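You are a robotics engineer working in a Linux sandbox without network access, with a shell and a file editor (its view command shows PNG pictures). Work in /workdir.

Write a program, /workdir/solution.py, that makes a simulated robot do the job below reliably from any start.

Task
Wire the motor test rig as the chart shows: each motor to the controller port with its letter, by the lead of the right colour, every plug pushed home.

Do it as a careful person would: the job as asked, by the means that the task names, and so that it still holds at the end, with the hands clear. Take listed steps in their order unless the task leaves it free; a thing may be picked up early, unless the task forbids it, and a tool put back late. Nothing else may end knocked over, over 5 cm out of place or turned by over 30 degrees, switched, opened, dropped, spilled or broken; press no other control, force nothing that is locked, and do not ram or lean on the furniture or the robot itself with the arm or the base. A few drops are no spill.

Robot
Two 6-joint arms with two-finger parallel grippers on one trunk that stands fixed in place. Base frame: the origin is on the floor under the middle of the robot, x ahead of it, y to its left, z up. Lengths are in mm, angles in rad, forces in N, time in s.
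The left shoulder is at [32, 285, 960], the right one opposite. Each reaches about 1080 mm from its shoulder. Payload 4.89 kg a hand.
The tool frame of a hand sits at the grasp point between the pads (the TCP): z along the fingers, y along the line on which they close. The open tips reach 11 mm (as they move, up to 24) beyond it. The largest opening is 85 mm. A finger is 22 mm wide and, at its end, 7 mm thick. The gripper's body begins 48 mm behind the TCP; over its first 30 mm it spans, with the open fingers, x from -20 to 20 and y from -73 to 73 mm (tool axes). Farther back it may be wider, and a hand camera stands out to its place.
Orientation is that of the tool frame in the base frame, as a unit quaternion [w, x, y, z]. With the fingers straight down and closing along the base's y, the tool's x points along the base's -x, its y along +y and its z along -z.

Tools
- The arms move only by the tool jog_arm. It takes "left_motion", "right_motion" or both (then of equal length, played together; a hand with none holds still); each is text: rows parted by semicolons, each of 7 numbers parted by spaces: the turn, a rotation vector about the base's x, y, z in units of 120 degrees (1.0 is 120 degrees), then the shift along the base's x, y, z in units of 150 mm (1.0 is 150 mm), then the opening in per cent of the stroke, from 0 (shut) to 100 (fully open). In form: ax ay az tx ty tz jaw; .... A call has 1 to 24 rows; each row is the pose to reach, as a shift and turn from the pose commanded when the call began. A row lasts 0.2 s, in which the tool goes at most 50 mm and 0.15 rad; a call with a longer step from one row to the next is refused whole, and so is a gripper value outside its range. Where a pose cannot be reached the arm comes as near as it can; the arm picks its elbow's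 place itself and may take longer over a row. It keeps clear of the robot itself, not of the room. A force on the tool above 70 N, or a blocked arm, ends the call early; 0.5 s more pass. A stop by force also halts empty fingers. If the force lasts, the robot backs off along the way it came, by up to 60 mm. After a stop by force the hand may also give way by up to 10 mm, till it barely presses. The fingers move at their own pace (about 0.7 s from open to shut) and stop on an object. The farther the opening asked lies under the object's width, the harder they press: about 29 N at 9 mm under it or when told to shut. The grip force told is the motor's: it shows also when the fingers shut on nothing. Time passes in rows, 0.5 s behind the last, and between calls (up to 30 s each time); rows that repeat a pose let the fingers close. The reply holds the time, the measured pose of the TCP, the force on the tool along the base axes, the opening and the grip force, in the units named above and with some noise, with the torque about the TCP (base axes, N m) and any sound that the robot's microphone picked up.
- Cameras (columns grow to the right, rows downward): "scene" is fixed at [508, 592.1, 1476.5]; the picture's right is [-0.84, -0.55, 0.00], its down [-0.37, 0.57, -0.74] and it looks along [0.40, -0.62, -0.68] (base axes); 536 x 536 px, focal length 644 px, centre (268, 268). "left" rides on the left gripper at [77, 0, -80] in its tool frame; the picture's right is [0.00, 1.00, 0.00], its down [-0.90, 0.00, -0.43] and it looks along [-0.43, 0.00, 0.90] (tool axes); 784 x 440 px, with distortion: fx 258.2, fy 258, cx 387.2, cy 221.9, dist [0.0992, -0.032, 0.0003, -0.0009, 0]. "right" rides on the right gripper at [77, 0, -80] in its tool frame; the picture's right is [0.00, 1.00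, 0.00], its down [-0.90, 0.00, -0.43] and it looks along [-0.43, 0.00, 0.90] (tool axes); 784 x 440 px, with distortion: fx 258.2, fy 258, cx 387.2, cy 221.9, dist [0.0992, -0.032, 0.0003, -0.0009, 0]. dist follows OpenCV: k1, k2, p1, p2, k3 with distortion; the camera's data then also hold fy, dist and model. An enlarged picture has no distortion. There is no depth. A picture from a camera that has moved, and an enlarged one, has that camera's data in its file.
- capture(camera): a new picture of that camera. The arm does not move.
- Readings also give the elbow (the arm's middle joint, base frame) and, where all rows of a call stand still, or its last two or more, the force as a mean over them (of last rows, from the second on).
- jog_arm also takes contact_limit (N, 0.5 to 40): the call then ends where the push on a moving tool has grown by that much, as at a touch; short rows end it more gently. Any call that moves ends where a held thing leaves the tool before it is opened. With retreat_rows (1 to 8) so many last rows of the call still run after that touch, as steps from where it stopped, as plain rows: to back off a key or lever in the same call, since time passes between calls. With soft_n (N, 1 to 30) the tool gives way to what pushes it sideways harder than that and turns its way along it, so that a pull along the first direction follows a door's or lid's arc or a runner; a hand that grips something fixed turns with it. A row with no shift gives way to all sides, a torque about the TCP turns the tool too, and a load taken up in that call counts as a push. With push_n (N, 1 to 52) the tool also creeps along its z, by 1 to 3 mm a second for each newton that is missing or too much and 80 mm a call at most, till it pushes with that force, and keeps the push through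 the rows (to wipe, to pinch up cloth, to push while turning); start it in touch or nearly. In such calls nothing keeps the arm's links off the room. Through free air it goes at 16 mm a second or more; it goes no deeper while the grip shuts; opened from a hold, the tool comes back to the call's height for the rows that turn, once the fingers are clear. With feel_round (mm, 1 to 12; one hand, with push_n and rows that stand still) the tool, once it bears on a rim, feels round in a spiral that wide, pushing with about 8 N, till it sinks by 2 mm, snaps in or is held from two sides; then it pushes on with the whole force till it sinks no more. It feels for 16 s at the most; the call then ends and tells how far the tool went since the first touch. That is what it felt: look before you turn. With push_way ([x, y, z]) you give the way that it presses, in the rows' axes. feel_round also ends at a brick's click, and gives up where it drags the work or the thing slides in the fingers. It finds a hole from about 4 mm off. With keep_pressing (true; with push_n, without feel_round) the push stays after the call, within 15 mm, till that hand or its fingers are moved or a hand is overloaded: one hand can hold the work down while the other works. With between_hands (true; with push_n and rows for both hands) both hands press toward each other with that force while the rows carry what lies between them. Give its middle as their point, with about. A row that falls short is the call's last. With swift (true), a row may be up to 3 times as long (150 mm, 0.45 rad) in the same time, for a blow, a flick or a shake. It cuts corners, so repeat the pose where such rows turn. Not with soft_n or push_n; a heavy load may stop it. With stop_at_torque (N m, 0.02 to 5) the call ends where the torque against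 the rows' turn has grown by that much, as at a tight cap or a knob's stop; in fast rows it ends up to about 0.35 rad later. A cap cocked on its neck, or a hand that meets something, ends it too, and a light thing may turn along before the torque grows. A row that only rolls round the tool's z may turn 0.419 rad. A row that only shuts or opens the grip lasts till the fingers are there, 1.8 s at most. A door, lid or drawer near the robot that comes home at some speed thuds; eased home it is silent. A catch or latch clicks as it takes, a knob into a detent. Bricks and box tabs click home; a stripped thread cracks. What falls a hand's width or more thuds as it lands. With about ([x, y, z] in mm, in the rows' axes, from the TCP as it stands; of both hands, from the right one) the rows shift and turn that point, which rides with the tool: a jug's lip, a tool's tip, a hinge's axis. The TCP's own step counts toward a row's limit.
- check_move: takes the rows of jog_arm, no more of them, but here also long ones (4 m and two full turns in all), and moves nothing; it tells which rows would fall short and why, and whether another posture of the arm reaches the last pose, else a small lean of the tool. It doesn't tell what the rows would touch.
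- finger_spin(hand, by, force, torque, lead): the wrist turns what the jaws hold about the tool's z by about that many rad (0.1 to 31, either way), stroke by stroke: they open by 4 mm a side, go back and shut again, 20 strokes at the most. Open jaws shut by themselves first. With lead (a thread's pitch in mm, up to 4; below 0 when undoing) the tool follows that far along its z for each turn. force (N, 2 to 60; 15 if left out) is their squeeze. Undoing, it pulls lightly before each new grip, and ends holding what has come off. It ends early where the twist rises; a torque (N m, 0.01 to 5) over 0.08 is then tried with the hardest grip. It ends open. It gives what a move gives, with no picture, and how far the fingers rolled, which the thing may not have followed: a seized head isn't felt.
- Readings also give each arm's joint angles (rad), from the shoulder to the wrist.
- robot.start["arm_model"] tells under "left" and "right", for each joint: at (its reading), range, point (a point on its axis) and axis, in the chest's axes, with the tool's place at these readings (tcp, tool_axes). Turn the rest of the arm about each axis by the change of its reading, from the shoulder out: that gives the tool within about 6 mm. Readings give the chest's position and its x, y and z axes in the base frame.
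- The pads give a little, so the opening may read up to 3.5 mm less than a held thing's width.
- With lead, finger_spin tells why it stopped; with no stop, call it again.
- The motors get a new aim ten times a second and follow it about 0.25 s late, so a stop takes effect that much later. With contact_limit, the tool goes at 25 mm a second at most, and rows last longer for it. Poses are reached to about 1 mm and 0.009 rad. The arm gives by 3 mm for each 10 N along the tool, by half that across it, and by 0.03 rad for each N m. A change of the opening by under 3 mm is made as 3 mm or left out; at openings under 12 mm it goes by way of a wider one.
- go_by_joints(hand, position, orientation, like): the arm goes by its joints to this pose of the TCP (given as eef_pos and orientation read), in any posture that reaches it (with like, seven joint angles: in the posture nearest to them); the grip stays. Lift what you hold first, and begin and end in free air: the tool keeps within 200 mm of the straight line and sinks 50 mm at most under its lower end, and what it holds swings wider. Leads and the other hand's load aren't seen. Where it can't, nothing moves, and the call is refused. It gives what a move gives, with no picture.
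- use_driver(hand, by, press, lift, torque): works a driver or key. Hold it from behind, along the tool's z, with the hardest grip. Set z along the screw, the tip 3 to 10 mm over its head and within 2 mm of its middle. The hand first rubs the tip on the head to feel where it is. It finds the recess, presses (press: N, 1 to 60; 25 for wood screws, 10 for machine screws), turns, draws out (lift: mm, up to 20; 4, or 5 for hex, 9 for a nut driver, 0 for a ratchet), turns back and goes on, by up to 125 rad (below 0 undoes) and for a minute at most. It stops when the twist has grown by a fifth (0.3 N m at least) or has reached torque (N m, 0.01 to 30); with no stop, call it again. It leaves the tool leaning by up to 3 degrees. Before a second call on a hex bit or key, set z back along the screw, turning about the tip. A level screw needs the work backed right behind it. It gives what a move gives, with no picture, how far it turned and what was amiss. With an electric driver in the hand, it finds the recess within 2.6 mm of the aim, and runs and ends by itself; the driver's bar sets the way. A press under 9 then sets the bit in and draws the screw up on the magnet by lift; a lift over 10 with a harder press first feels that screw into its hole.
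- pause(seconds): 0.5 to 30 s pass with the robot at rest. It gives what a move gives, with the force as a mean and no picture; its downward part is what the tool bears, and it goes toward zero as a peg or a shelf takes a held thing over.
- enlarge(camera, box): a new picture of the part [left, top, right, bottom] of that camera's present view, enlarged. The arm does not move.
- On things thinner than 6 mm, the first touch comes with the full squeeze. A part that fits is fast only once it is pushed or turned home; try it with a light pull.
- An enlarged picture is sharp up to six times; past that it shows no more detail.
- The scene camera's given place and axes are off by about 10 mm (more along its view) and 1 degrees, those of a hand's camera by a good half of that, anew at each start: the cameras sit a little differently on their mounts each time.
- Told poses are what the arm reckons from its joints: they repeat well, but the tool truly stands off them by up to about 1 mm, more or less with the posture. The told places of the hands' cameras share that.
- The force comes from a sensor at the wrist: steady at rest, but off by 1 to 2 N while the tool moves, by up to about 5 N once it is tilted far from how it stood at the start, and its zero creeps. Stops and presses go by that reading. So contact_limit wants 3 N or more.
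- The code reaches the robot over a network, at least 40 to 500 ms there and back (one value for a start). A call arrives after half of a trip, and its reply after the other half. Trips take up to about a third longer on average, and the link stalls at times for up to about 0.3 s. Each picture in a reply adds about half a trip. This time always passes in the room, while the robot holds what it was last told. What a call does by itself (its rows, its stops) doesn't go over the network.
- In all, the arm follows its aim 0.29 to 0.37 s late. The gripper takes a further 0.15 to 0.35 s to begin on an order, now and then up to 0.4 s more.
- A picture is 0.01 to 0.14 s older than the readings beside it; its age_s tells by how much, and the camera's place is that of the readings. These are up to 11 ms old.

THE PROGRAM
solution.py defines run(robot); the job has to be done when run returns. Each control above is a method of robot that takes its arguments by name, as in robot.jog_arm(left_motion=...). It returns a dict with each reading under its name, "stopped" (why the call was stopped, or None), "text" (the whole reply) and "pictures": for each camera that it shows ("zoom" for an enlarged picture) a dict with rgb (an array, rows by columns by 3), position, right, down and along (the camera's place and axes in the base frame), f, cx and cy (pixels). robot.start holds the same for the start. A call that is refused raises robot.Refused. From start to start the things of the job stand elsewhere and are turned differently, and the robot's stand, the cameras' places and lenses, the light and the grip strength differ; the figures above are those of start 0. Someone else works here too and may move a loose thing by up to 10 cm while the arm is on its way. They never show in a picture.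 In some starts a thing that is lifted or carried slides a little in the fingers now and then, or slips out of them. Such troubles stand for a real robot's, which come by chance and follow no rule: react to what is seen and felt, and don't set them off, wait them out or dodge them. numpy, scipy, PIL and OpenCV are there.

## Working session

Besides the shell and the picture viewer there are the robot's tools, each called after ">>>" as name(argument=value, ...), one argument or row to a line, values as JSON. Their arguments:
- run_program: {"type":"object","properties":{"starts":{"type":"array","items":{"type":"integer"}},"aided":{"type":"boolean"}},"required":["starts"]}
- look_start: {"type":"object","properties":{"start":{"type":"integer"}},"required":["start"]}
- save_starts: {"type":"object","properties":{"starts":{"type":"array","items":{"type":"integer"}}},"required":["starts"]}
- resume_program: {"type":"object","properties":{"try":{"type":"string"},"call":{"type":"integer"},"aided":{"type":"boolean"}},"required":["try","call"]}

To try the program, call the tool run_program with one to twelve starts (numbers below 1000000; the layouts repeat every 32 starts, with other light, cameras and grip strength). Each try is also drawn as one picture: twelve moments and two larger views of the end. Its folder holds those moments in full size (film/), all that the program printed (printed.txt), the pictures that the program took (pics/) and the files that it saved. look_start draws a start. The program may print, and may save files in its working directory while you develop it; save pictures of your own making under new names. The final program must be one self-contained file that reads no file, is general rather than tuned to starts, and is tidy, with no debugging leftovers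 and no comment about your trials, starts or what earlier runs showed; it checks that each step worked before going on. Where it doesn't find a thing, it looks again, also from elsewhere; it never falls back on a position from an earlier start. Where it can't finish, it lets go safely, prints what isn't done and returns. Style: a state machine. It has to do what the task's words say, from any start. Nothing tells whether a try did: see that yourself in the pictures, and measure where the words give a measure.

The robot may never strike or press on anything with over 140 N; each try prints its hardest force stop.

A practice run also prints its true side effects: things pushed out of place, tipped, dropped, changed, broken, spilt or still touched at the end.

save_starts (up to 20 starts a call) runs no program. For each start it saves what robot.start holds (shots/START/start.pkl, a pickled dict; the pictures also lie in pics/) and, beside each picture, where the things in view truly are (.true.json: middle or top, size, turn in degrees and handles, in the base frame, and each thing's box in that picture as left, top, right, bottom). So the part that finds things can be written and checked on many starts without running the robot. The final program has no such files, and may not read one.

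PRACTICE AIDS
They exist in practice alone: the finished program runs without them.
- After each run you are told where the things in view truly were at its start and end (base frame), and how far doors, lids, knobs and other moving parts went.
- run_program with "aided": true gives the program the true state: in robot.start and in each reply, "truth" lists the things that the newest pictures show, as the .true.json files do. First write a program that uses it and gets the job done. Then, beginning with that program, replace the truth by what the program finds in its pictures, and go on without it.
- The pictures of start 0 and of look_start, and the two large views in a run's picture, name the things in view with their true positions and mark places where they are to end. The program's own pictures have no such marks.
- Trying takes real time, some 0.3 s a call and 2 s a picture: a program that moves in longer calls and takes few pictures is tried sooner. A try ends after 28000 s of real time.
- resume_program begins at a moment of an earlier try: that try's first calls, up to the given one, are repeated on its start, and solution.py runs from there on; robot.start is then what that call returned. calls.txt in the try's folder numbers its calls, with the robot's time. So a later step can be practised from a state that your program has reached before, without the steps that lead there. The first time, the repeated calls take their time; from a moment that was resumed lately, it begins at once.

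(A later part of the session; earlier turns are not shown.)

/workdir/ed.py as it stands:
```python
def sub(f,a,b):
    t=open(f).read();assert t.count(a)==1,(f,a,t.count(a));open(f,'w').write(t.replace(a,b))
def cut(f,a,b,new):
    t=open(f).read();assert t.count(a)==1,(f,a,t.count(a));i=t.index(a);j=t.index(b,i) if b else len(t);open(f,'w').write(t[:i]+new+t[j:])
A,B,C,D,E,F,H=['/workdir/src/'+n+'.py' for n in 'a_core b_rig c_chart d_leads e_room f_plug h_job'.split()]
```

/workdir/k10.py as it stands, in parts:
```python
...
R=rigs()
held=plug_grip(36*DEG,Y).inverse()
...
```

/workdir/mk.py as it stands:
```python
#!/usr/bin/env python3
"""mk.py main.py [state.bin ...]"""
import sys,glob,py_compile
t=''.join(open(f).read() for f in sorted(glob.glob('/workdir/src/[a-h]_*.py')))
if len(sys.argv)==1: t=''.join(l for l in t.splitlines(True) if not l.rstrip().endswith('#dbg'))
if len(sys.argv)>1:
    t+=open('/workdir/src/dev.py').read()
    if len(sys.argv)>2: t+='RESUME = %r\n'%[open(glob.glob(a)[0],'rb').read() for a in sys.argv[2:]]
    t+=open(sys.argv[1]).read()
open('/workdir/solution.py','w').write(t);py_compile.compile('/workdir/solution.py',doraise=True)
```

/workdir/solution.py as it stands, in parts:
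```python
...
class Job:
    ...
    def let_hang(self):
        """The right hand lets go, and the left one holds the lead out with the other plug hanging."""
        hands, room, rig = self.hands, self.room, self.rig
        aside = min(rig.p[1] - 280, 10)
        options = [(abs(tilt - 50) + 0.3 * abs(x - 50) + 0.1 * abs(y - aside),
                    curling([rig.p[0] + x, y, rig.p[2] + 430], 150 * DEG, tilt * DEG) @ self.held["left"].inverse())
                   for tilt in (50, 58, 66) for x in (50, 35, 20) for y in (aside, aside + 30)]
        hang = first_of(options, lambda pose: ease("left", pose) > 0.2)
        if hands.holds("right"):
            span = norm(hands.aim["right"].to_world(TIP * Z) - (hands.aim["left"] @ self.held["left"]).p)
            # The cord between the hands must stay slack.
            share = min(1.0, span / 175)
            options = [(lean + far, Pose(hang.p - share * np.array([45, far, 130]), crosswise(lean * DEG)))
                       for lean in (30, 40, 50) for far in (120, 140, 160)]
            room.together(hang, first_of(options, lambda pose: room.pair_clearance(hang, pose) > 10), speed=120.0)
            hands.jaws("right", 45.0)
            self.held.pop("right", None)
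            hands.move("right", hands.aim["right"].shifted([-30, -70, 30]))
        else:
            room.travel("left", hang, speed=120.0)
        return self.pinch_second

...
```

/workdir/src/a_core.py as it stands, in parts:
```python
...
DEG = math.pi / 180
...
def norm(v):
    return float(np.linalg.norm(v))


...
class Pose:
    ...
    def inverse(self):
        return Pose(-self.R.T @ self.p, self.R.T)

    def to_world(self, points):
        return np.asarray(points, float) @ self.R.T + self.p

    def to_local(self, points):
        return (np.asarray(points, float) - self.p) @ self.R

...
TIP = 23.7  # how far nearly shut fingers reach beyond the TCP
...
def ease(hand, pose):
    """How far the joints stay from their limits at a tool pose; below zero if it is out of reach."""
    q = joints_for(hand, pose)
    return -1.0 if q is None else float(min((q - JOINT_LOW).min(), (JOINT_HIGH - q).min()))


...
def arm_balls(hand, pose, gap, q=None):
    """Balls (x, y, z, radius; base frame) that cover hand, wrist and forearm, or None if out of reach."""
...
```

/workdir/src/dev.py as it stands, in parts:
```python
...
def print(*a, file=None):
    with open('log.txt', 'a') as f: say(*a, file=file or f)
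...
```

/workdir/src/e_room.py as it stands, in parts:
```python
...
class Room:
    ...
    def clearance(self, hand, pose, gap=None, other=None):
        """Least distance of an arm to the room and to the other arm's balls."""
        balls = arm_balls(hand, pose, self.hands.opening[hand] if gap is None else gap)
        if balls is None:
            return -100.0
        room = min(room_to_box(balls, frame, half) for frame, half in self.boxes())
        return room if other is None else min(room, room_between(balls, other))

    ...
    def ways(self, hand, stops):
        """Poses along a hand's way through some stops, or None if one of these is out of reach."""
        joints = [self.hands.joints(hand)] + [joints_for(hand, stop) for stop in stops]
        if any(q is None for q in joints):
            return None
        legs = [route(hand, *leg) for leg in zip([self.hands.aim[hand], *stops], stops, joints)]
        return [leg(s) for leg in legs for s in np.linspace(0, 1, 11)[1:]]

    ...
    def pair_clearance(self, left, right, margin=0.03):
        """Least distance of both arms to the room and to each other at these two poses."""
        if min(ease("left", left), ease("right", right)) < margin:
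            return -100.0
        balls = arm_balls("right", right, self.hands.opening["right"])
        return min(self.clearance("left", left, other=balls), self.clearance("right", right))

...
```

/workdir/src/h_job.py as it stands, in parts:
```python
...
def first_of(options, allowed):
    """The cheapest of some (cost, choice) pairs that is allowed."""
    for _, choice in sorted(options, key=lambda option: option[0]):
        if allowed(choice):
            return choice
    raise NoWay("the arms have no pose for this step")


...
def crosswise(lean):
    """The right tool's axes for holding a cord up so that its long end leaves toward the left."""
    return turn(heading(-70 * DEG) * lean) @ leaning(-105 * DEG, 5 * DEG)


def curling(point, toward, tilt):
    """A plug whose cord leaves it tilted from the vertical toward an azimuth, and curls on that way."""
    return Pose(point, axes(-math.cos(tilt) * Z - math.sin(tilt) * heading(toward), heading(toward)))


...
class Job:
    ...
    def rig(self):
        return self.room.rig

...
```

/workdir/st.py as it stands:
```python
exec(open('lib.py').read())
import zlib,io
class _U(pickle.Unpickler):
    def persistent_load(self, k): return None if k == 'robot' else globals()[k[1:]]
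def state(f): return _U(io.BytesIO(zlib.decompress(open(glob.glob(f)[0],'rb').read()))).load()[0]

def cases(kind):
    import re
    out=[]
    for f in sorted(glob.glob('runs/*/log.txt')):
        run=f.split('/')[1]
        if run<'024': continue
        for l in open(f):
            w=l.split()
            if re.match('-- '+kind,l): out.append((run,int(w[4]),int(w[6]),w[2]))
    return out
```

View /workdir/v/a.jpg

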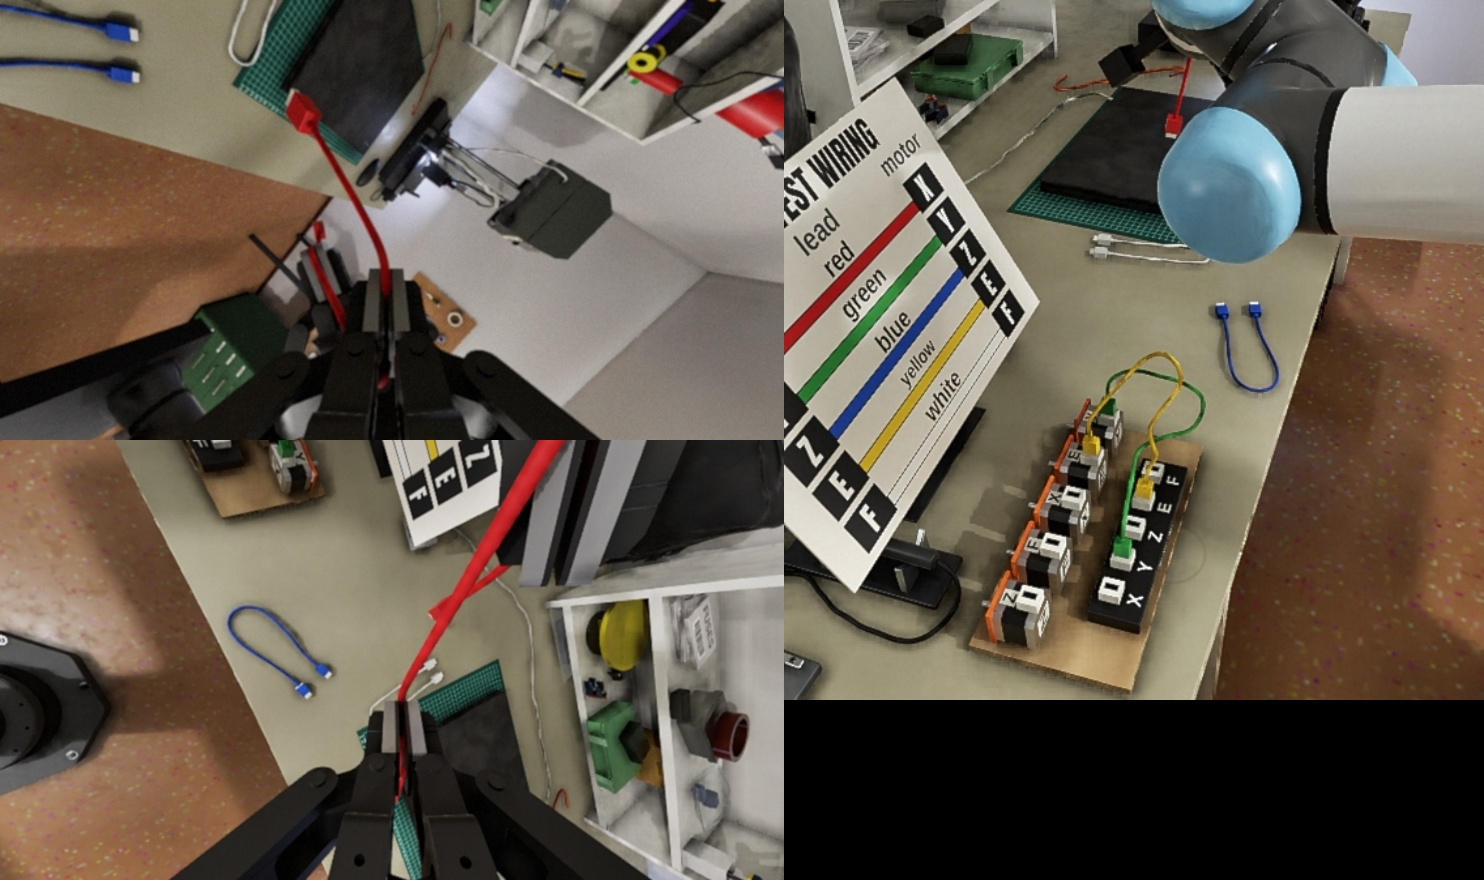

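```bash
cd /workdir && cat > k59.py <<'E'
exec(open('st.py').read())
def P(p,q): return Pose(p,Rotation.from_quat([*q[1:],q[0]]).as_matrix())
L=P([808.2,1.6,1156.6],[0.502,0.792,0.337,-0.086]);R=P([767.1,-74.2,1102.4],[0.086,0.764,0.586,0.256])
def near(L,R,n=4):
    a,b=arm_balls('left',L,2.),arm_balls('right',R,3.)
    d=np.linalg.norm(a[:,None,:3]-b[:,:3],axis=2)-a[:,3:]-b[:,3]
    for k in np.argsort(d.ravel())[:n]:
        i,j=divmod(k,len(b)); print('  ',round(d[i,j]),i,L.to_local(a[i,:3]).round(),a[i,3],j,R.to_local(b[j,:3]).round(),b[j,3])
near(L,R,6)
print('tips',norm(L.to_world(TIP*Z)-R.to_world(TIP*Z)))
for f in sorted(glob.glob('runs/077_start186/state_*_let_hang.bin')):
    job=state(f);hands,room,rig=job.hands,job.room,job.rig
    print(job.colour,'room',room.clearance('left',L),room.clearance('right',R))
    aside = min(rig.p[1] - 280, 10)
    options = [(abs(tilt - 50) + 0.3 * abs(x - 50) + 0.1 * abs(y - aside),
                    curling([rig.p[0] + x, y, rig.p[2] + 430], 150 * DEG, tilt * DEG) @ job.held["left"].inverse())
                   for tilt in (50, 58, 66) for x in (50, 35, 20) for y in (aside, aside + 30)]
    hang = first_of(options, lambda pose: ease("left", pose) > 0.2)
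    span = norm(hands.aim["right"].to_world(TIP * Z) - (hands.aim["left"] @ job.held["left"]).p);share = min(1.0, span / 175)
    options = [(lean + far, Pose(hang.p - share * np.array([45, far, 130]), crosswise(lean * DEG))) for lean in (30, 40, 50) for far in (120, 140, 160)]
    r=first_of(options, lambda pose: room.pair_clearance(hang, pose) > 10)
    W=list(zip(room.ways('left',[hang]),room.ways('right',[r])))
    print(' span',round(span),hang.p,r.p,'clear',np.array([room.pair_clearance(a,b,0) for a,b in W]).round(),'tips',np.array([norm(a.to_world(TIP*Z)-b.to_world(TIP*Z)) for a,b in W]).round())
E
python3 k59.py
```

```text
   36 21 [-40.   0. -96.] 26.0 22 [ 82.   0. -92.] 21.0
   46 20 [ -0.  -0. -68.] 27.0 22 [ 82.   0. -92.] 21.0
   46 18 [  0. -25. -45.] 21.0 22 [ 82.   0. -92.] 21.0
   46 17 [  0. -16. -24.] 17.0 22 [ 82.   0. -92.] 21.0
   48 7 [  0.  16. -24.] 17.0 22 [ 82.   0. -92.] 21.0
   49 8 [ -0.  25. -45.] 21.0 22 [ 82.   0. -92.] 21.0
tips 88.35526635583855
green room 245.26532161204932 314.72108337478903
 span 192 [ 810.29   27.73 1196.85] [ 765.29  -92.27 1066.85] clear [46. 45. 46. 33. 16. 13. 25. 30. 37. 49.] tips [151. 122.  96.  76.  68.  74.  93. 118. 145. 175.]
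yellow room 245.26532161204932 314.72108337478903
 span 196 [ 811.19   26.58 1196.2 ] [ 766.19  -93.42 1066.2 ] clear [51. 49. 49. 36. 19. 15. 26. 31. 37. 49.] tips [156. 126. 100.  79.  69.  75.  93. 117. 145. 175.]
red room 245.26532161204932 314.72108337478903
 span 204 [ 810.56   27.68 1196.43] [ 765.56  -92.32 1066.43] clear [60. 57. 57. 40. 23. 18. 28. 33. 38. 49.] tips [164. 135. 108.  87.  76.  80.  95. 118. 146. 175.]
white room 245.26532161204932 314.72108337478903
 span 208 [ 811.62   26.81 1195.82] [ 766.62  -93.19 1065.82] clear [64. 59. 58. 43. 25. 20. 29. 34. 38. 49.] tips [168. 138. 110.  89.  77.  79.  94. 118. 145. 175.]
blue room 245.26532161204932 314.72108337478903
 span 204 [ 809.36   27.7  1196.39] [ 764.36  -92.3  1066.39] clear [45. 38. 37. 40. 20. 10. 20. 29. 36. 49.] tips [161. 130. 101.  77.  64.  68.  88. 114. 143. 175.]
```

```bash
cd /workdir && python3 - <<'E'
import glob,re,numpy as np
F={'left':[],'right':[]};N=[]
for f in glob.glob('runs/0[67]*/moves.txt')+glob.glob('runs/059*/moves.txt'):
    last={}
    for l in open(f):
        m=re.search(r' (left|right) (\d+) \[.*?\] \[.*?\] F \[(.*?)\] gap (\S+)',l)
        if not m: continue
        v=np.array(m[3].split(),float)
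        if 'together<let_hang' in l:
            F[m[1]].append(np.linalg.norm(v-last[m[1]]));N.append(int(m[2]))
            if F[m[1]][-1]>7: print(f,l[:200].strip())
        last[m[1]]=v
for k in F: print(k,len(F[k]),np.percentile(F[k],[50,90,99,100]).round(1))
print(np.percentile(N,[0,10,50,90,100]))
E
grep -h "let_hang" runs/0[67]*/printed.txt | cut -c1-120 | sed 's/SB [0-9]* [a-z]* //' | sort | uniq -c
```

```text
left 352 [1.5 2.7 4.6 5.6]
right 352 [1.  1.7 2.4 5. ]
[ 8.  9. 10. 17. 20.]
      4 let_hang: something slipped in the left fingers
      1 let_hang: something slipped in the right fingers
      4 let_hang>together>go something slipped in the left fingers
```

```bash
cd /workdir && cat > e75.py <<'E'
from ed import *
sub(H,'''            # The cord between the hands must stay slack.
            share = min(1.0, span / 175)
''','''            # The cord between the hands must stay slack, and a slip may shorten it.
            share, hands.wary = min(1.0, span / 175), True
''')
sub(H,'''room.pair_clearance(hang, pose) > 10), speed=120.0)
''','''room.pair_clearance(hang, pose) > 10), speed=120.0)
            hands.wary = False
''')
E
python3 e75.py && awk 'length>120 && !/#dbg$/' src/[a-h]_*.py; ./mk.py && diff solution_076.py solution.py; cp solution.py solution_079.py
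```

```text
1252c1252,1253
<     fits = [fit_plug([sighting], plug.backed(-far), (1.0, 0.7, 0.5), True, firmness) for far in np.arange(-6, 10, 1.5)]
---
>     fits = [fit_plug([sighting], plug.backed(-far).shifted(aside * across), (1.0, 0.7, 0.5), True, firmness)
>             for far in np.arange(-6, 10, 1.5) for aside in (0, -1.8, 1.8)]
1254c1255,1257
<     return slides[np.argmax([fit.agreement[0] + 0.5 * sighting.fill(fit.plug) - 0.015 * abs(far)
---
>     # Colour hardly tells a white plug's body from its blade, or from the rig behind it.
>     trust = 0.1 if sighting.with_blade else 0.5
>     return slides[np.argmax([fit.agreement[0] + trust * sighting.fill(fit.plug) - 0.025 * abs(far)
1802,1803c1805,1806
<             # The cord between the hands must stay slack.
<             share = min(1.0, span / 175)
---
>             # The cord between the hands must stay slack, and a slip may shorten it.
>             share, hands.wary = min(1.0, span / 175), True
1806a1810
>             hands.wary = False
```

>>> run_program(
  starts=[188,189,190,191,224,193,194,195,196,229,198,199],
)

```text
start 188: the program ran to its end; ended at 1091 s after 505 calls; force stops 0; side effects: none; picture: runs/079_start188/film.png
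truly, at the start (base frame, mm): red lead middle [806.0, 43.0, 752.0]; red plug middle [891.0, 6.0, 755.0], turned -43.0 degrees; red plug middle [872.0, -23.0, 755.0], turned 149.0 degrees; green lead middle [722.0, -80.0, 752.0]; green plug middle [813.0, -58.0, 755.0], turned -3.0 degrees; green plug middle [815.0, -91.0, 755.0], turned 10.0 degrees; blue lead middle [844.0, -177.0, 753.0]; blue plug middle [929.0, -139.0, 755.0], turned -5.0 degrees; blue plug middle [932.0, -156.0, 755.0], turned -154.0 degrees; yellow lead middle [865.0, -206.0, 754.0]; yellow plug middle [962.0, -215.0, 755.0], turned -89.0 degrees; yellow plug middle [934.0, -272.0, 755.0], turned -148.0 degrees; white lead middle [727.0, -291.0, 752.0]; white plug middle [816.0, -261.0, 755.0], turned 2.0 degrees; white plug middle [821.0, -295.0, 755.0], turned 15.0 degrees; motor test rig middle [768.0, 200.0, 784.0], turned -93.0 degrees
truly, at the end (base frame, mm): red lead middle [735.0, 217.0, 879.0]; red plug middle [789.0, 204.0, 822.0], turned 86.0 degrees; red plug middle [733.0, 279.0, 798.0], turned 87.0 degrees; green lead middle [730.0, 164.0, 882.0]; green plug middle [783.0, 90.0, 822.0], turned 85.0 degrees; green plug middle [731.0, 243.0, 798.0], turned 86.0 degrees; blue lead middle [768.0, 253.0, 885.0]; blue plug middle [795.0, 318.0, 822.0], turned 87.0 degrees; blue plug middle [728.0, 208.0, 798.0], turned -92.0 degrees; yellow lead middle [736.0, 141.0, 891.0]; yellow plug middle [786.0, 147.0, 822.0], turned 86.0 degrees; yellow plug middle [727.0, 171.0, 798.0], turned 87.0 degrees; white lead middle [730.0, 205.0, 880.0]; white plug middle [725.0, 136.0, 798.0], turned -93.0 degrees; white plug middle [792.0, 261.0, 822.0], turned -92.0 degrees; motor test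 rig middle [765.0, 206.0, 783.0], turned -93.0 degrees

start 189: the program ran to its end; ended at 910 s after 446 calls; force stops 0; side effects: none; picture: runs/079_start189/film.png
truly, at the start (base frame, mm): red lead middle [870.0, -22.0, 752.0]; red plug middle [963.0, -21.0, 755.0], turned -8.0 degrees; red plug middle [958.0, -55.0, 755.0], turned 5.0 degrees; green lead middle [845.0, -88.0, 752.0]; green plug middle [939.0, -95.0, 755.0], turned -22.0 degrees; green plug middle [930.0, -128.0, 755.0], turned -9.0 degrees; blue lead middle [804.0, -161.0, 752.0]; blue plug middle [890.0, -196.0, 755.0], turned -33.0 degrees; blue plug middle [872.0, -225.0, 755.0], turned -30.0 degrees; yellow lead middle [854.0, -260.0, 752.0]; yellow plug middle [947.0, -254.0, 755.0], turned -3.0 degrees; yellow plug middle [943.0, -288.0, 755.0], turned -9.0 degrees; white lead middle [766.0, -328.0, 752.0]; white plug middle [860.0, -324.0, 755.0], turned -14.0 degrees; white plug middle [855.0, -358.0, 755.0], turned -1.0 degrees; motor test rig middle [851.0, 177.0, 783.0], turned -89.0 degrees
truly, at the end (base frame, mm): red lead middle [836.0, 169.0, 867.0]; red plug middle [875.0, 177.0, 822.0], turned 91.0 degrees; red plug middle [813.0, 248.0, 798.0], turned -90.0 degrees; green lead middle [825.0, 142.0, 879.0]; green plug middle [877.0, 64.0, 822.0], turned 90.0 degrees; green plug middle [815.0, 212.0, 798.0], turned 90.0 degrees; blue lead middle [854.0, 213.0, 877.0]; blue plug middle [873.0, 291.0, 822.0], turned 92.0 degrees; blue plug middle [814.0, 176.0, 798.0], turned -88.0 degrees; yellow lead middle [825.0, 132.0, 893.0]; yellow plug middle [876.0, 120.0, 822.0], turned 90.0 degrees; yellow plug middle [816.0, 140.0, 798.0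], turned 91.0 degrees; white lead middle [817.0, 192.0, 871.0]; white plug middle [874.0, 234.0, 822.0], turned 92.0 degrees; white plug middle [816.0, 104.0, 798.0], turned 90.0 degrees; motor test rig middle [851.0, 177.0, 783.0], turned -89.0 degrees

start 190: the program ran to its end; ended at 927 s after 458 calls; force stops 0; side effects: none; picture: runs/079_start190/film.png
truly, at the start (base frame, mm): red lead middle [824.0, 7.0, 752.0]; red plug middle [914.0, -18.0, 755.0], turned -29.0 degrees; red plug middle [899.0, -49.0, 755.0], turned -51.0 degrees; green lead middle [902.0, -69.0, 752.0]; green plug middle [981.0, -16.0, 755.0], turned 20.0 degrees; green plug middle [981.0, -50.0, 755.0], turned -22.0 degrees; blue lead middle [935.0, -168.0, 752.0]; blue plug middle [1018.0, -141.0, 755.0], turned 25.0 degrees; blue plug middle [1030.0, -173.0, 755.0], turned 16.0 degrees; yellow lead middle [861.0, -204.0, 752.0]; yellow plug middle [954.0, -201.0, 755.0], turned -2.0 degrees; yellow plug middle [949.0, -235.0, 755.0], turned -6.0 degrees; white lead middle [996.0, -313.0, 753.0]; white plug middle [1073.0, -261.0, 755.0], turned 13.0 degrees; white plug middle [1087.0, -292.0, 755.0], turned -156.0 degrees; motor test rig middle [856.0, 192.0, 783.0], turned -96.0 degrees
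truly, at the end (base frame, mm): red lead middle [828.0, 217.0, 887.0]; red plug middle [880.0, 190.0, 822.0], turned 83.0 degrees; red plug middle [827.0, 267.0, 798.0], turned 85.0 degrees; green lead middle [824.0, 163.0, 851.0]; green plug middle [868.0, 76.0, 822.0], turned 82.0 degrees; green plug middle [824.0, 231.0, 798.0], turned 85.0 degrees; blue lead middle [836.0, 260.0, 886.0]; blue plug middle [891.0, 303.0, 822.0], turned 84.0 degrees; blue plug middle [820.0, 196.0, 798.0], turned 86.0 degrees; yellow lead middle [822.0, 124.0, 886.0]; yellow plug middle [874.0, 133.0, 822.0], turned 84.0 degrees; yellow plug middle [816.0, 159.0, 798.0], turned 84.0 degrees; white lead middle [822.0, 196.0, 881.0]; white plug middle [813.0, 124.0, 798.0], turned -95.0 degrees; white plug middle [885.0, 246.0, 822.0], turned -94.0 degrees; motor test rig middle [856.0, 192.0, 783.0], turned -96.0 degrees
truly, parts that move: laptop lid turns from 0 (shut) to 115 (open) degrees: -0 at the start, -0 to -0 on the way, -0 at the end

start 191: the program ran to its end; ended at 893 s after 441 calls; force stops 0; side effects: none; picture: runs/079_start191/film.png
truly, at the start (base frame, mm): red lead middle [787.0, -84.0, 752.0]; red plug middle [875.0, -53.0, 755.0], turned 6.0 degrees; red plug middle [880.0, -87.0, 755.0], turned -5.0 degrees; green lead middle [853.0, -117.0, 752.0]; green plug middle [942.0, -85.0, 755.0], turned 16.0 degrees; green plug middle [944.0, -119.0, 755.0], turned 2.0 degrees; blue lead middle [829.0, -215.0, 752.0]; blue plug middle [915.0, -179.0, 755.0], turned 13.0 degrees; blue plug middle [922.0, -212.0, 755.0], turned 16.0 degrees; yellow lead middle [942.0, -316.0, 752.0]; yellow plug middle [1015.0, -254.0,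 755.0], turned 35.0 degrees; yellow plug middle [1029.0, -287.0, 755.0], turned 119.0 degrees; white lead middle [880.0, -377.0, 755.0]; white plug middle [951.0, -316.0, 755.0], turned -152.0 degrees; white plug middle [969.0, -348.0, 755.0], turned -151.0 degrees; motor test rig middle [811.0, 171.0, 783.0], turned -80.0 degrees
truly, at the end (base frame, mm): red lead middle [784.0, 189.0, 863.0]; red plug middle [835.0, 176.0, 822.0], turned 98.0 degrees; red plug middle [763.0, 236.0, 798.0], turned 101.0 degrees; green lead middle [786.0, 120.0, 877.0]; green plug middle [855.0, 63.0, 822.0], turned 99.0 degrees; green plug middle [769.0, 200.0, 798.0], turned 100.0 degrees; blue lead middle [772.0, 228.0, 888.0]; blue plug middle [814.0, 288.0, 822.0], turned 100.0 degrees; blue plug middle [775.0, 165.0, 798.0], turned 102.0 degrees; yellow lead middle [807.0, 79.0, 875.0]; yellow plug middle [782.0, 129.0, 798.0], turned -80.0 degrees; yellow plug middle [845.0, 119.0, 822.0], turned -79.0 degrees; white lead middle [773.0, 169.0, 879.0]; white plug middle [825.0, 232.0, 822.0], turned 101.0 degrees; white plug middle [788.0, 94.0, 798.0], turned 101.0 degrees; motor test rig middle [811.0, 171.0, 783.0], turned -80.0 degrees

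start 224: the program ran to its end; ended at 1004 s after 507 calls; force stops 0; side effects: none; picture: runs/079_start224/film.png
truly, at the start (base frame, mm): red lead middle [849.0, 46.0, 752.0]; red plug middle [941.0, 54.0, 755.0], turned -6.0 degrees; red plug middle [938.0, 20.0, 755.0], turned -6.0 degrees; green lead middle [857.0, -32.0, 752.0]; green plug middle [943.0, -70.0, 755.0], turned -43.0 degrees; green plug middle [924.0, -98.0, 755.0], turned -25.0 degrees; blue lead middle [720.0, -131.0, 752.0]; blue plug middle [813.0, -136.0, 755.0], turned -3.0 degrees; blue plug middle [805.0, -169.0, 755.0], turned -13.0 degrees; yellow lead middle [786.0, -221.0, 752.0]; yellow plug middle [879.0, -209.0, 755.0], turned 1.0 degrees; yellow plug middle [877.0, -243.0, 755.0], turned -5.0 degrees; white lead middle [732.0, -297.0, 752.0]; white plug middle [822.0, -273.0, 755.0], turned 4.0 degrees; white plug middle [824.0, -307.0, 755.0], turned 2.0 degrees; motor test rig middle [799.0, 178.0, 784.0], turned -82.0 degrees
truly, at the end (base frame, mm): red lead middle [788.0, 173.0, 867.0]; red plug middle [826.0, 187.0, 822.0], turned 97.0 degrees; red plug middle [757.0, 249.0, 798.0], turned -83.0 degrees; green lead middle [781.0, 146.0, 879.0]; green plug middle [762.0, 214.0, 798.0], turned -84.0 degrees; green plug middle [841.0, 74.0, 822.0], turned -84.0 degrees; blue lead middle [760.0, 246.0, 882.0]; blue plug middle [811.0, 299.0, 822.0], turned 98.0 degrees; blue plug middle [766.0, 178.0, 798.0], turned 98.0 degrees; yellow lead middle [791.0, 96.0, 879.0]; yellow plug middle [771.0, 143.0, 798.0], turned -83.0 degrees; yellow plug middle [834.0, 130.0, 822.0], turned -82.0 degrees; white lead middle [763.0, 181.0, 877.0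]; white plug middle [776.0, 107.0, 798.0], turned -82.0 degrees; white plug middle [819.0, 243.0, 822.0], turned -82.0 degrees; motor test rig middle [802.0, 183.0, 783.0], turned -82.0 degrees

start 193: the program ran to its end; ended at 1033 s after 512 calls; force stops 0; side effects: none; picture: runs/079_start193/film.png
truly, at the start (base frame, mm): red lead middle [800.0, 34.0, 752.0]; red plug middle [890.0, 11.0, 755.0], turned -150.0 degrees; red plug middle [876.0, -20.0, 755.0], turned -37.0 degrees; green lead middle [860.0, -54.0, 752.0]; green plug middle [949.0, -25.0, 755.0], turned -1.0 degrees; green plug middle [954.0, -58.0, 755.0], turned 16.0 degrees; blue lead middle [932.0, -141.0, 752.0]; blue plug middle [1025.0, -142.0, 755.0], turned -11.0 degrees; blue plug middle [1018.0, -175.0, 755.0], turned -8.0 degrees; yellow lead middle [794.0, -204.0, 752.0]; yellow plug middle [887.0, -210.0, 755.0], turned -10.0 degrees; yellow plug middle [879.0, -243.0, 755.0], turned -16.0 degrees; white lead middle [870.0, -270.0, 752.0]; white plug middle [964.0, -270.0, 755.0], turned -17.0 degrees; white plug middle [958.0, -303.0, 755.0], turned -4.0 degrees; motor test rig middle [824.0, 197.0, 784.0], turned -100.0 degrees
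truly, at the end (base frame, mm): red lead middle [809.0, 197.0, 868.0]; red plug middle [846.0, 198.0, 822.0], turned 80.0 degrees; red plug middle [799.0, 279.0, 798.0], turned -101.0 degrees; green lead middle [795.0, 173.0, 883.0]; green plug middle [826.0, 86.0, 822.0], turned 79.0 degrees; green plug middle [793.0, 244.0, 798.0], turned 78.0 degrees; blue lead middle [834.0, 246.0, 886.0]; blue plug middle [866.0, 310.0, 822.0], turned 80.0 degrees; blue plug middle [786.0, 209.0, 798.0], turned -100.0 degrees; yellow lead middle [814.0, 111.0, 841.0]; yellow plug middle [836.0, 142.0, 822.0], turned 81.0 degrees; yellow plug middle [780.0, 173.0, 798.0], turned -102.0 degrees; white lead middle [789.0, 202.0, 884.0]; white plug middle [774.0, 138.0, 798.0], turned -99.0 degrees; white plug middle [856.0, 254.0, 822.0], turned -98.0 degrees; motor test rig middle [822.0, 202.0, 783.0], turned -100.0 degrees
let_hang: something slipped in the left fingers

start 194: the program ran to its end; ended at 853 s after 444 calls; force stops 0; side effects: none; picture: runs/079_start194/film.png
truly, at the start (base frame, mm): red lead middle [747.0, 29.0, 752.0]; red plug middle [832.0, 65.0, 755.0], turned 14.0 degrees; red plug middle [840.0, 32.0, 755.0], turned 27.0 degrees; green lead middle [609.0, -76.0, 752.0]; green plug middle [691.0, -30.0, 755.0], turned 8.0 degrees; green plug middle [702.0, -62.0, 755.0], turned -16.0 degrees; blue lead middle [782.0, -42.0, 752.0]; blue plug middle [874.0, -27.0, 755.0], turned -5.0 degrees; blue plug middle [873.0, -61.0, 755.0], turned -26.0 degrees; yellow lead middle [841.0, -80.0, 752.0]; yellow plug middle [937.0, -77.0, 755.0], turned -26.0 degrees; yellow plug middle [920.0, -107.0, 755.0], turned -84.0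 degrees; white lead middle [712.0, -229.0, 752.0]; white plug middle [804.0, -212.0, 755.0], turned -7.0 degrees; white plug middle [804.0, -246.0, 755.0], turned 6.0 degrees; motor test rig middle [706.0, 215.0, 783.0], turned -91.0 degrees
truly, at the end (base frame, mm): red lead middle [690.0, 211.0, 842.0]; red plug middle [730.0, 215.0, 822.0], turned 88.0 degrees; red plug middle [671.0, 288.0, 798.0], turned -93.0 degrees; green lead middle [686.0, 162.0, 838.0]; green plug middle [727.0, 101.0, 822.0], turned 86.0 degrees; green plug middle [671.0, 252.0, 798.0], turned 90.0 degrees; blue lead middle [717.0, 250.0, 876.0]; blue plug middle [732.0, 329.0, 822.0], turned 89.0 degrees; blue plug middle [670.0, 216.0, 798.0], turned -93.0 degrees; yellow lead middle [693.0, 121.0, 823.0]; yellow plug middle [729.0, 158.0, 823.0], turned 89.0 degrees; yellow plug middle [669.0, 180.0, 798.0], turned -93.0 degrees; white lead middle [674.0, 231.0, 869.0]; white plug middle [731.0, 272.0, 822.0], turned 89.0 degrees; white plug middle [668.0, 144.0, 798.0], turned 88.0 degrees; motor test rig middle [706.0, 215.0, 783.0], turned -91.0 degrees

start 195: the program ran to its end; ended at 1039 s after 465 calls; force stops 0; side effects: none; picture: runs/079_start195/film.png
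truly, at the start (base frame, mm): red lead middle [835.0, 6.0, 754.0]; red plug middle [927.0, 7.0, 755.0], turned -42.0 degrees; red plug middle [924.0, -10.0, 755.0], turned -179.0 degrees; green lead middle [861.0, -41.0, 753.0]; green plug middle [949.0, -69.0, 755.0], turned -113.0 degrees; green plug middle [934.0, -100.0, 755.0], turned -57.0 degrees; blue lead middle [743.0, -135.0, 752.0]; blue plug middle [836.0, -129.0, 755.0], turned -7.0 degrees; blue plug middle [832.0, -163.0, 755.0], turned -4.0 degrees; yellow lead middle [904.0, -261.0, 752.0]; yellow plug middle [985.0, -216.0, 755.0], turned 23.0 degrees; yellow plug middle [996.0, -248.0, 755.0], turned 17.0 degrees; white lead middle [727.0, -273.0, 752.0]; white plug middle [820.0, -261.0, 755.0], turned 1.0 degrees; white plug middle [818.0, -295.0, 755.0], turned -5.0 degrees; motor test rig middle [810.0, 187.0, 783.0], turned -85.0 degrees
truly, at the end (base frame, mm): red lead middle [794.0, 178.0, 867.0]; red plug middle [834.0, 189.0, 822.0], turned 95.0 degrees; red plug middle [768.0, 256.0, 798.0], turned -86.0 degrees; green lead middle [786.0, 151.0, 881.0]; green plug middle [843.0, 76.0, 822.0], turned 94.0 degrees; green plug middle [771.0, 220.0, 798.0], turned 95.0 degrees; blue lead middle [809.0, 224.0, 877.0]; blue plug middle [824.0, 303.0, 822.0], turned 95.0 degrees; blue plug middle [773.0, 184.0, 798.0], turned -85.0 degrees; yellow lead middle [786.0, 143.0, 893.0]; yellow plug middle [777.0, 149.0, 798.0], turned -86.0 degrees; yellow plug middle [838.0, 133.0, 822.0], turned -87.0 degrees; white lead middle [775.0, 198.0, 872.0]; white plug middle [829.0, 246.0, 822.0], turned 95.0 degrees; white plug middle [780.0, 113.0, 798.0], turned 94.0 degrees; motor test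 rig middle [810.0, 187.0, 783.0], turned -85.0 degrees
truly, parts that move: laptop lid turns from 0 (shut) to 115 (open) degrees: -0 at the start, -0 to -0 on the way, -0 at the end

start 196: the program ran to its end; ended at 892 s after 440 calls; force stops 0; side effects: none; picture: runs/079_start196/film.png
truly, at the start (base frame, mm): red lead middle [830.0, 54.0, 752.0]; red plug middle [918.0, 74.0, 755.0], turned 11.0 degrees; red plug middle [923.0, 41.0, 755.0], turned 12.0 degrees; green lead middle [747.0, 23.0, 752.0]; green plug middle [840.0, 20.0, 755.0], turned -17.0 degrees; green plug middle [833.0, -13.0, 755.0], turned -4.0 degrees; blue lead middle [697.0, -82.0, 752.0]; blue plug middle [782.0, -43.0, 755.0], turned 15.0 degrees; blue plug middle [790.0, -76.0, 755.0], turned 18.0 degrees; yellow lead middle [829.0, -109.0, 752.0]; yellow plug middle [917.0, -78.0, 755.0], turned 13.0 degrees; yellow plug middle [922.0, -112.0, 755.0], turned 7.0 degrees; white lead middle [826.0, -190.0, 752.0]; white plug middle [917.0, -170.0, 755.0], turned -5.0 degrees; white plug middle [918.0, -204.0, 755.0], turned 8.0 degrees; motor test rig middle [791.0, 292.0, 783.0], turned -86.0 degrees
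truly, at the end (base frame, mm): red lead middle [759.0, 298.0, 875.0]; red plug middle [815.0, 294.0, 822.0], turned 92.0 degrees; red plug middle [750.0, 361.0, 798.0], turned 93.0 degrees; green lead middle [762.0, 232.0, 865.0]; green plug middle [822.0, 180.0, 822.0], turned 91.0 degrees; green plug middle [753.0, 325.0, 798.0], turned 94.0 degrees; blue lead middle [752.0, 358.0, 882.0]; blue plug middle [808.0, 407.0, 822.0], turned 95.0 degrees; blue plug middle [754.0, 290.0, 798.0], turned 95.0 degrees; yellow lead middle [806.0, 201.0, 844.0]; yellow plug middle [818.0, 237.0, 822.0], turned 95.0 degrees; yellow plug middle [757.0, 254.0, 798.0], turned -88.0 degrees; white lead middle [751.0, 296.0, 878.0]; white plug middle [811.0, 350.0, 822.0], turned 95.0 degrees; white plug middle [759.0, 218.0, 798.0], turned 93.0 degrees; motor test rig middle [791.0, 292.0, 783.0], turned -86.0 degrees

start 229: the program ran to its end; ended at 1118 s after 514 calls; force stops 0; side effects: none; picture: runs/079_start229/film.png
truly, at the start (base frame, mm): red lead middle [909.0, 151.0, 752.0]; red plug middle [1001.0, 140.0, 755.0], turned 120.0 degrees; red plug middle [991.0, 108.0, 755.0], turned -16.0 degrees; green lead middle [937.0, 18.0, 752.0]; green plug middle [1030.0, 27.0, 755.0], turned -11.0 degrees; green plug middle [1027.0, -7.0, 755.0], turned 2.0 degrees; blue lead middle [944.0, -99.0, 752.0]; blue plug middle [1035.0, -82.0, 755.0], turned 0.0 degrees; blue plug middle [1035.0, -116.0, 755.0], turned 4.0 degrees; yellow lead middle [820.0, -209.0, 752.0]; yellow plug middle [899.0, -159.0, 755.0], turned 21.0 degrees; yellow plug middle [911.0, -191.0, 755.0], turned 24.0 degrees; white lead middle [905.0, -248.0, 752.0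]; white plug middle [992.0, -217.0, 755.0], turned -4.0 degrees; white plug middle [998.0, -250.0, 755.0], turned 15.0 degrees; motor test rig middle [854.0, 232.0, 784.0], turned -98.0 degrees
truly, at the end (base frame, mm): red lead middle [821.0, 267.0, 846.0]; red plug middle [869.0, 237.0, 822.0], turned 80.0 degrees; red plug middle [820.0, 317.0, 798.0], turned 82.0 degrees; green lead middle [810.0, 194.0, 879.0]; green plug middle [853.0, 124.0, 822.0], turned 80.0 degrees; green plug middle [815.0, 281.0, 798.0], turned 81.0 degrees; blue lead middle [813.0, 309.0, 880.0]; blue plug middle [885.0, 350.0, 822.0], turned 82.0 degrees; blue plug middle [810.0, 245.0, 798.0], turned 82.0 degrees; yellow lead middle [810.0, 185.0, 892.0]; yellow plug middle [805.0, 210.0, 798.0], turned -98.0 degrees; yellow plug middle [861.0, 180.0, 822.0], turned -98.0 degrees; white lead middle [814.0, 259.0, 866.0]; white plug middle [799.0, 174.0, 799.0], turned -100.0 degrees; white plug middle [878.0, 293.0, 822.0], turned -96.0 degrees; motor test rig middle [846.0, 240.0, 783.0], turned -98.0 degrees
truly, parts that move: laptop lid turns from 0 (shut) to 115 (open) degrees: -0 at the start, -0 to -0 on the way, -0 at the end

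start 198: the program ran to its end; ended at 990 s after 434 calls; force stops 0; side effects: none; picture: runs/079_start198/film.png
truly, at the start (base frame, mm): red lead middle [786.0, -94.0, 752.0]; red plug middle [850.0, -26.0, 755.0], turned 44.0 degrees; red plug middle [863.0, -46.0, 755.0], turned 58.0 degrees; green lead middle [874.0, -116.0, 752.0]; green plug middle [963.0, -92.0, 755.0], turned -163.0 degrees; green plug middle [967.0, -126.0, 755.0], turned 6.0 degrees; blue lead middle [734.0, -206.0, 752.0]; blue plug middle [823.0, -206.0, 755.0], turned -99.0 degrees; blue plug middle [827.0, -231.0, 755.0], turned -5.0 degrees; yellow lead middle [859.0, -249.0, 752.0]; yellow plug middle [929.0, -184.0, 755.0], turned 33.0 degrees; yellow plug middle [944.0, -214.0, 755.0], turned 29.0 degrees; white lead middle [725.0, -308.0, 752.0]; white plug middle [817.0, -323.0, 755.0], turned -14.0 degrees; white plug middle [806.0, -355.0, 755.0], turned -12.0 degrees; motor test rig middle [811.0, 161.0, 783.0], turned -98.0 degrees
truly, at the end (base frame, mm): red lead middle [781.0, 174.0, 879.0]; red plug middle [786.0, 237.0, 798.0], turned -99.0 degrees; red plug middle [835.0, 158.0, 822.0], turned -99.0 degrees; green lead middle [774.0, 119.0, 882.0]; green plug middle [780.0, 202.0, 798.0], turned -99.0 degrees; green plug middle [819.0, 45.0, 822.0], turned -100.0 degrees; blue lead middle [815.0, 211.0, 888.0]; blue plug middle [851.0, 271.0, 822.0], turned 82.0 degrees; blue plug middle [775.0, 167.0, 798.0], turned -98.0 degrees; yellow lead middle [776.0, 107.0, 893.0]; yellow plug middle [770.0, 131.0, 798.0], turned -98.0 degrees; yellow plug middle [827.0, 102.0, 822.0], turned -98.0 degrees; white lead middle [775.0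, 165.0, 880.0]; white plug middle [765.0, 95.0, 798.0], turned -98.0 degrees; white plug middle [843.0, 214.0, 822.0], turned -97.0 degrees; motor test rig middle [811.0, 161.0, 783.0], turned -98.0 degrees

start 199: the program ran to its end; ended at 975 s after 509 calls; force stops 0; side effects: none; picture: runs/079_start199/film.png
truly, at the start (base frame, mm): red lead middle [824.0, 157.0, 753.0]; red plug middle [911.0, 124.0, 755.0], turned 113.0 degrees; red plug middle [893.0, 95.0, 755.0], turned 17.0 degrees; green lead middle [864.0, -24.0, 753.0]; green plug middle [917.0, 60.0, 755.0], turned 49.0 degrees; green plug middle [960.0, -4.0, 755.0], turned -154.0 degrees; blue lead middle [941.0, -43.0, 754.0]; blue plug middle [1035.0, -62.0, 755.0], turned -104.0 degrees; blue plug middle [1014.0, -98.0, 755.0], turned -115.0 degrees; yellow lead middle [789.0, -114.0, 752.0]; yellow plug middle [879.0, -119.0, 755.0], turned -23.0 degrees; yellow plug middle [879.0, -135.0, 755.0], turned -15.0 degrees; white lead middle [822.0, -165.0, 752.0]; white plug middle [915.0, -172.0, 755.0], turned -26.0 degrees; white plug middle [906.0, -205.0, 755.0], turned -8.0 degrees; motor test rig middle [896.0, 327.0, 784.0], turned -94.0 degrees
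truly, at the end (base frame, mm): red lead middle [864.0, 348.0, 882.0]; red plug middle [918.0, 332.0, 822.0], turned 84.0 degrees; red plug middle [862.0, 407.0, 798.0], turned 87.0 degrees; green lead middle [857.0, 281.0, 881.0]; green plug middle [859.0, 371.0, 799.0], turned -94.0 degrees; green plug middle [910.0, 218.0, 822.0], turned -96.0 degrees; blue lead middle [886.0, 387.0, 890.0]; blue plug middle [925.0, 446.0, 822.0], turned 87.0 degrees; blue plug middle [857.0, 336.0, 798.0], turned -93.0 degrees; yellow lead middle [864.0, 255.0, 882.0]; yellow plug middle [855.0, 300.0, 798.0], turned -93.0 degrees; yellow plug middle [914.0, 275.0, 822.0], turned -93.0 degrees; white lead middle [859.0, 336.0, 882.0]; white plug middle [921.0, 389.0, 822.0], turned 88.0 degrees; white plug middle [853.0, 264.0, 798.0], turned 87.0 degrees; motor test rig middle [893.0, 333.0, 783.0], turned -94.0 degrees
```

```bash
cd /workdir && cmp solution.py runs/079_start199/solution.py && echo "same as tested"; grep -n -i "dbg\|peek(\|tru(\|desc(\|said(\|open(\|pickle\|truth\|trial\|earlier run" solution.py; python3 - <<'E'
import numpy as np
# rig middle x,y,turn ; then (port xy, motor xy) for red, green, blue, yellow, white, as reported at the end
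T={188:(765,206,-93,733,279,789,204,731,243,783,90,728,208,795,318,727,171,786,147,725,136,792,261),
189:(851,177,-89,813,248,875,177,815,212,877,64,814,176,873,291,816,140,876,120,816,104,874,234),
190:(856,192,-96,827,267,880,190,824,231,868,76,820,196,891,303,816,159,874,133,813,124,885,246),
191:(811,171,-80,763,236,835,176,769,200,855,63,775,165,814,288,782,129,845,119,788,94,825,232),
224:(802,183,-82,757,249,826,187,762,214,841,74,766,178,811,299,771,143,834,130,776,107,819,243),
193:(822,202,-100,799,279,846,198,793,244,826,86,786,209,866,310,780,173,836,142,774,138,856,254),
194:(706,215,-91,671,288,730,215,671,252,727,101,670,216,732,329,669,180,729,158,668,144,731,272),
195:(810,187,-85,768,256,834,189,771,220,843,76,773,184,824,303,777,149,838,133,780,113,829,246),
196:(791,292,-86,750,361,815,294,753,325,822,180,754,290,808,407,757,254,818,237,759,218,811,350),
229:(846,240,-98,820,317,869,237,815,281,853,124,810,245,885,350,805,210,861,180,799,174,878,293),
198:(811,161,-98,786,237,835,158,780,202,819,45,775,167,851,271,770,131,827,102,765,95,843,214),
199:(893,333,-94,862,407,918,332,859,371,910,218,857,336,925,446,855,300,914,275,853,264,921,389)}
port=dict(zip('XYZEF',(72,36,0,-36,-72)));motor=dict(zip('ZFXEY',(114,57,0,-57,-114)))
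want=np.array([p for l in 'XYZEF' for p in ((-36,port[l]),(24,motor[l]))])
for s,t in T.items():
    a=np.radians(t[2]+90);R=np.array([[np.cos(a),-np.sin(a)],[np.sin(a),np.cos(a)]])
    print(s,'farthest plug from its socket: %.1f mm'%np.linalg.norm((np.reshape(t[3:],(-1,2))-t[:2])@R-want,axis=1).max())
E
cat runs/079_*/printed.txt
```

```text
same as tested
188 farthest plug from its socket: 1.1 mm
189 farthest plug from its socket: 1.1 mm
190 farthest plug from its socket: 1.1 mm
191 farthest plug from its socket: 1.0 mm
224 farthest plug from its socket: 1.2 mm
193 farthest plug from its socket: 0.9 mm
194 farthest plug from its socket: 1.1 mm
195 farthest plug from its socket: 1.1 mm
196 farthest plug from its socket: 1.2 mm
229 farthest plug from its socket: 1.4 mm
198 farthest plug from its socket: 1.0 mm
199 farthest plug from its socket: 1.3 mm
let_hang: something slipped in the left fingers
```

View /workdir/runs/079_start193/film.png

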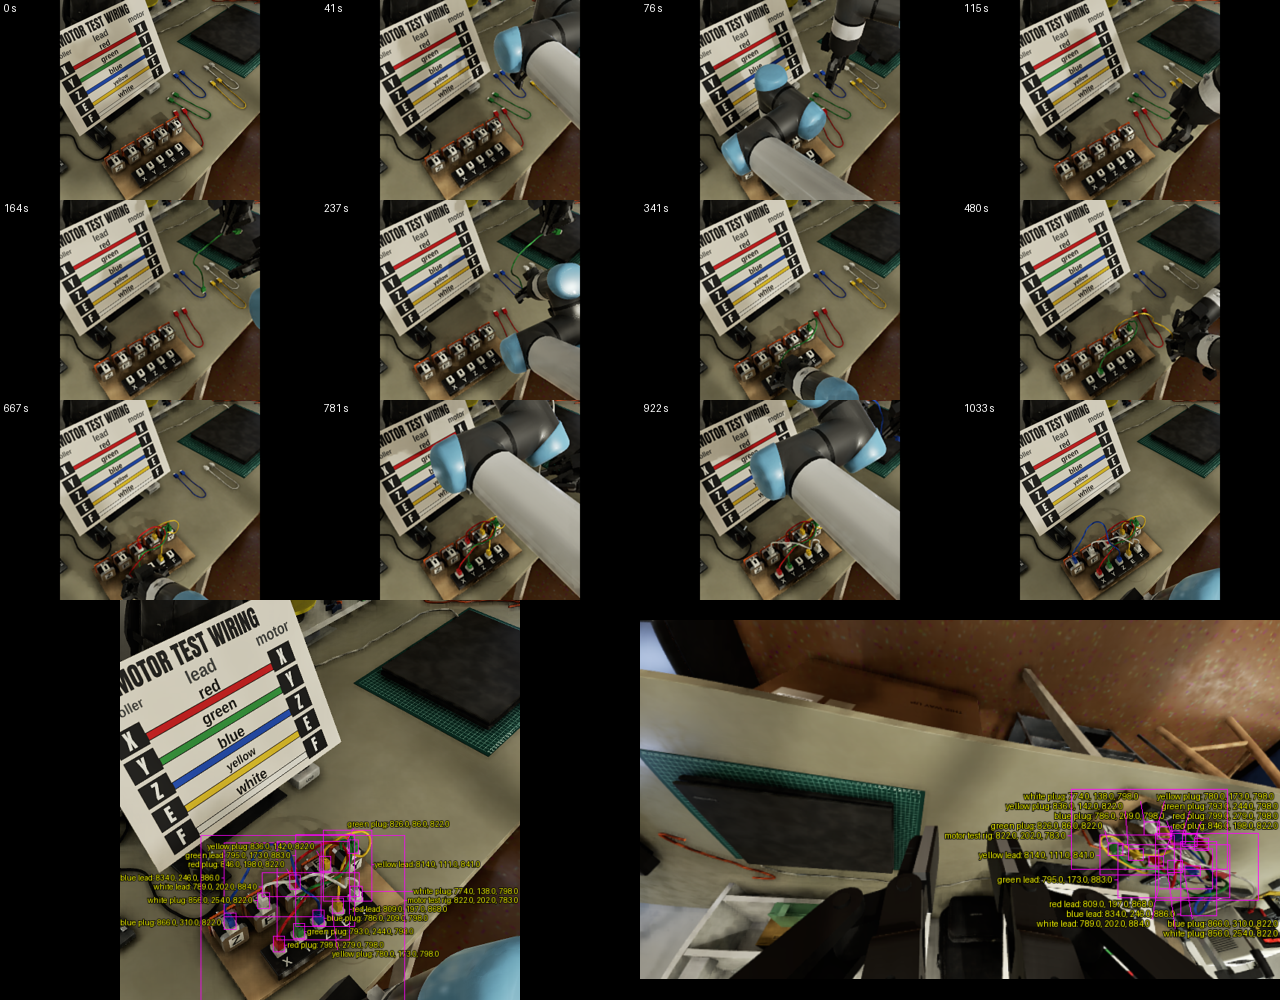

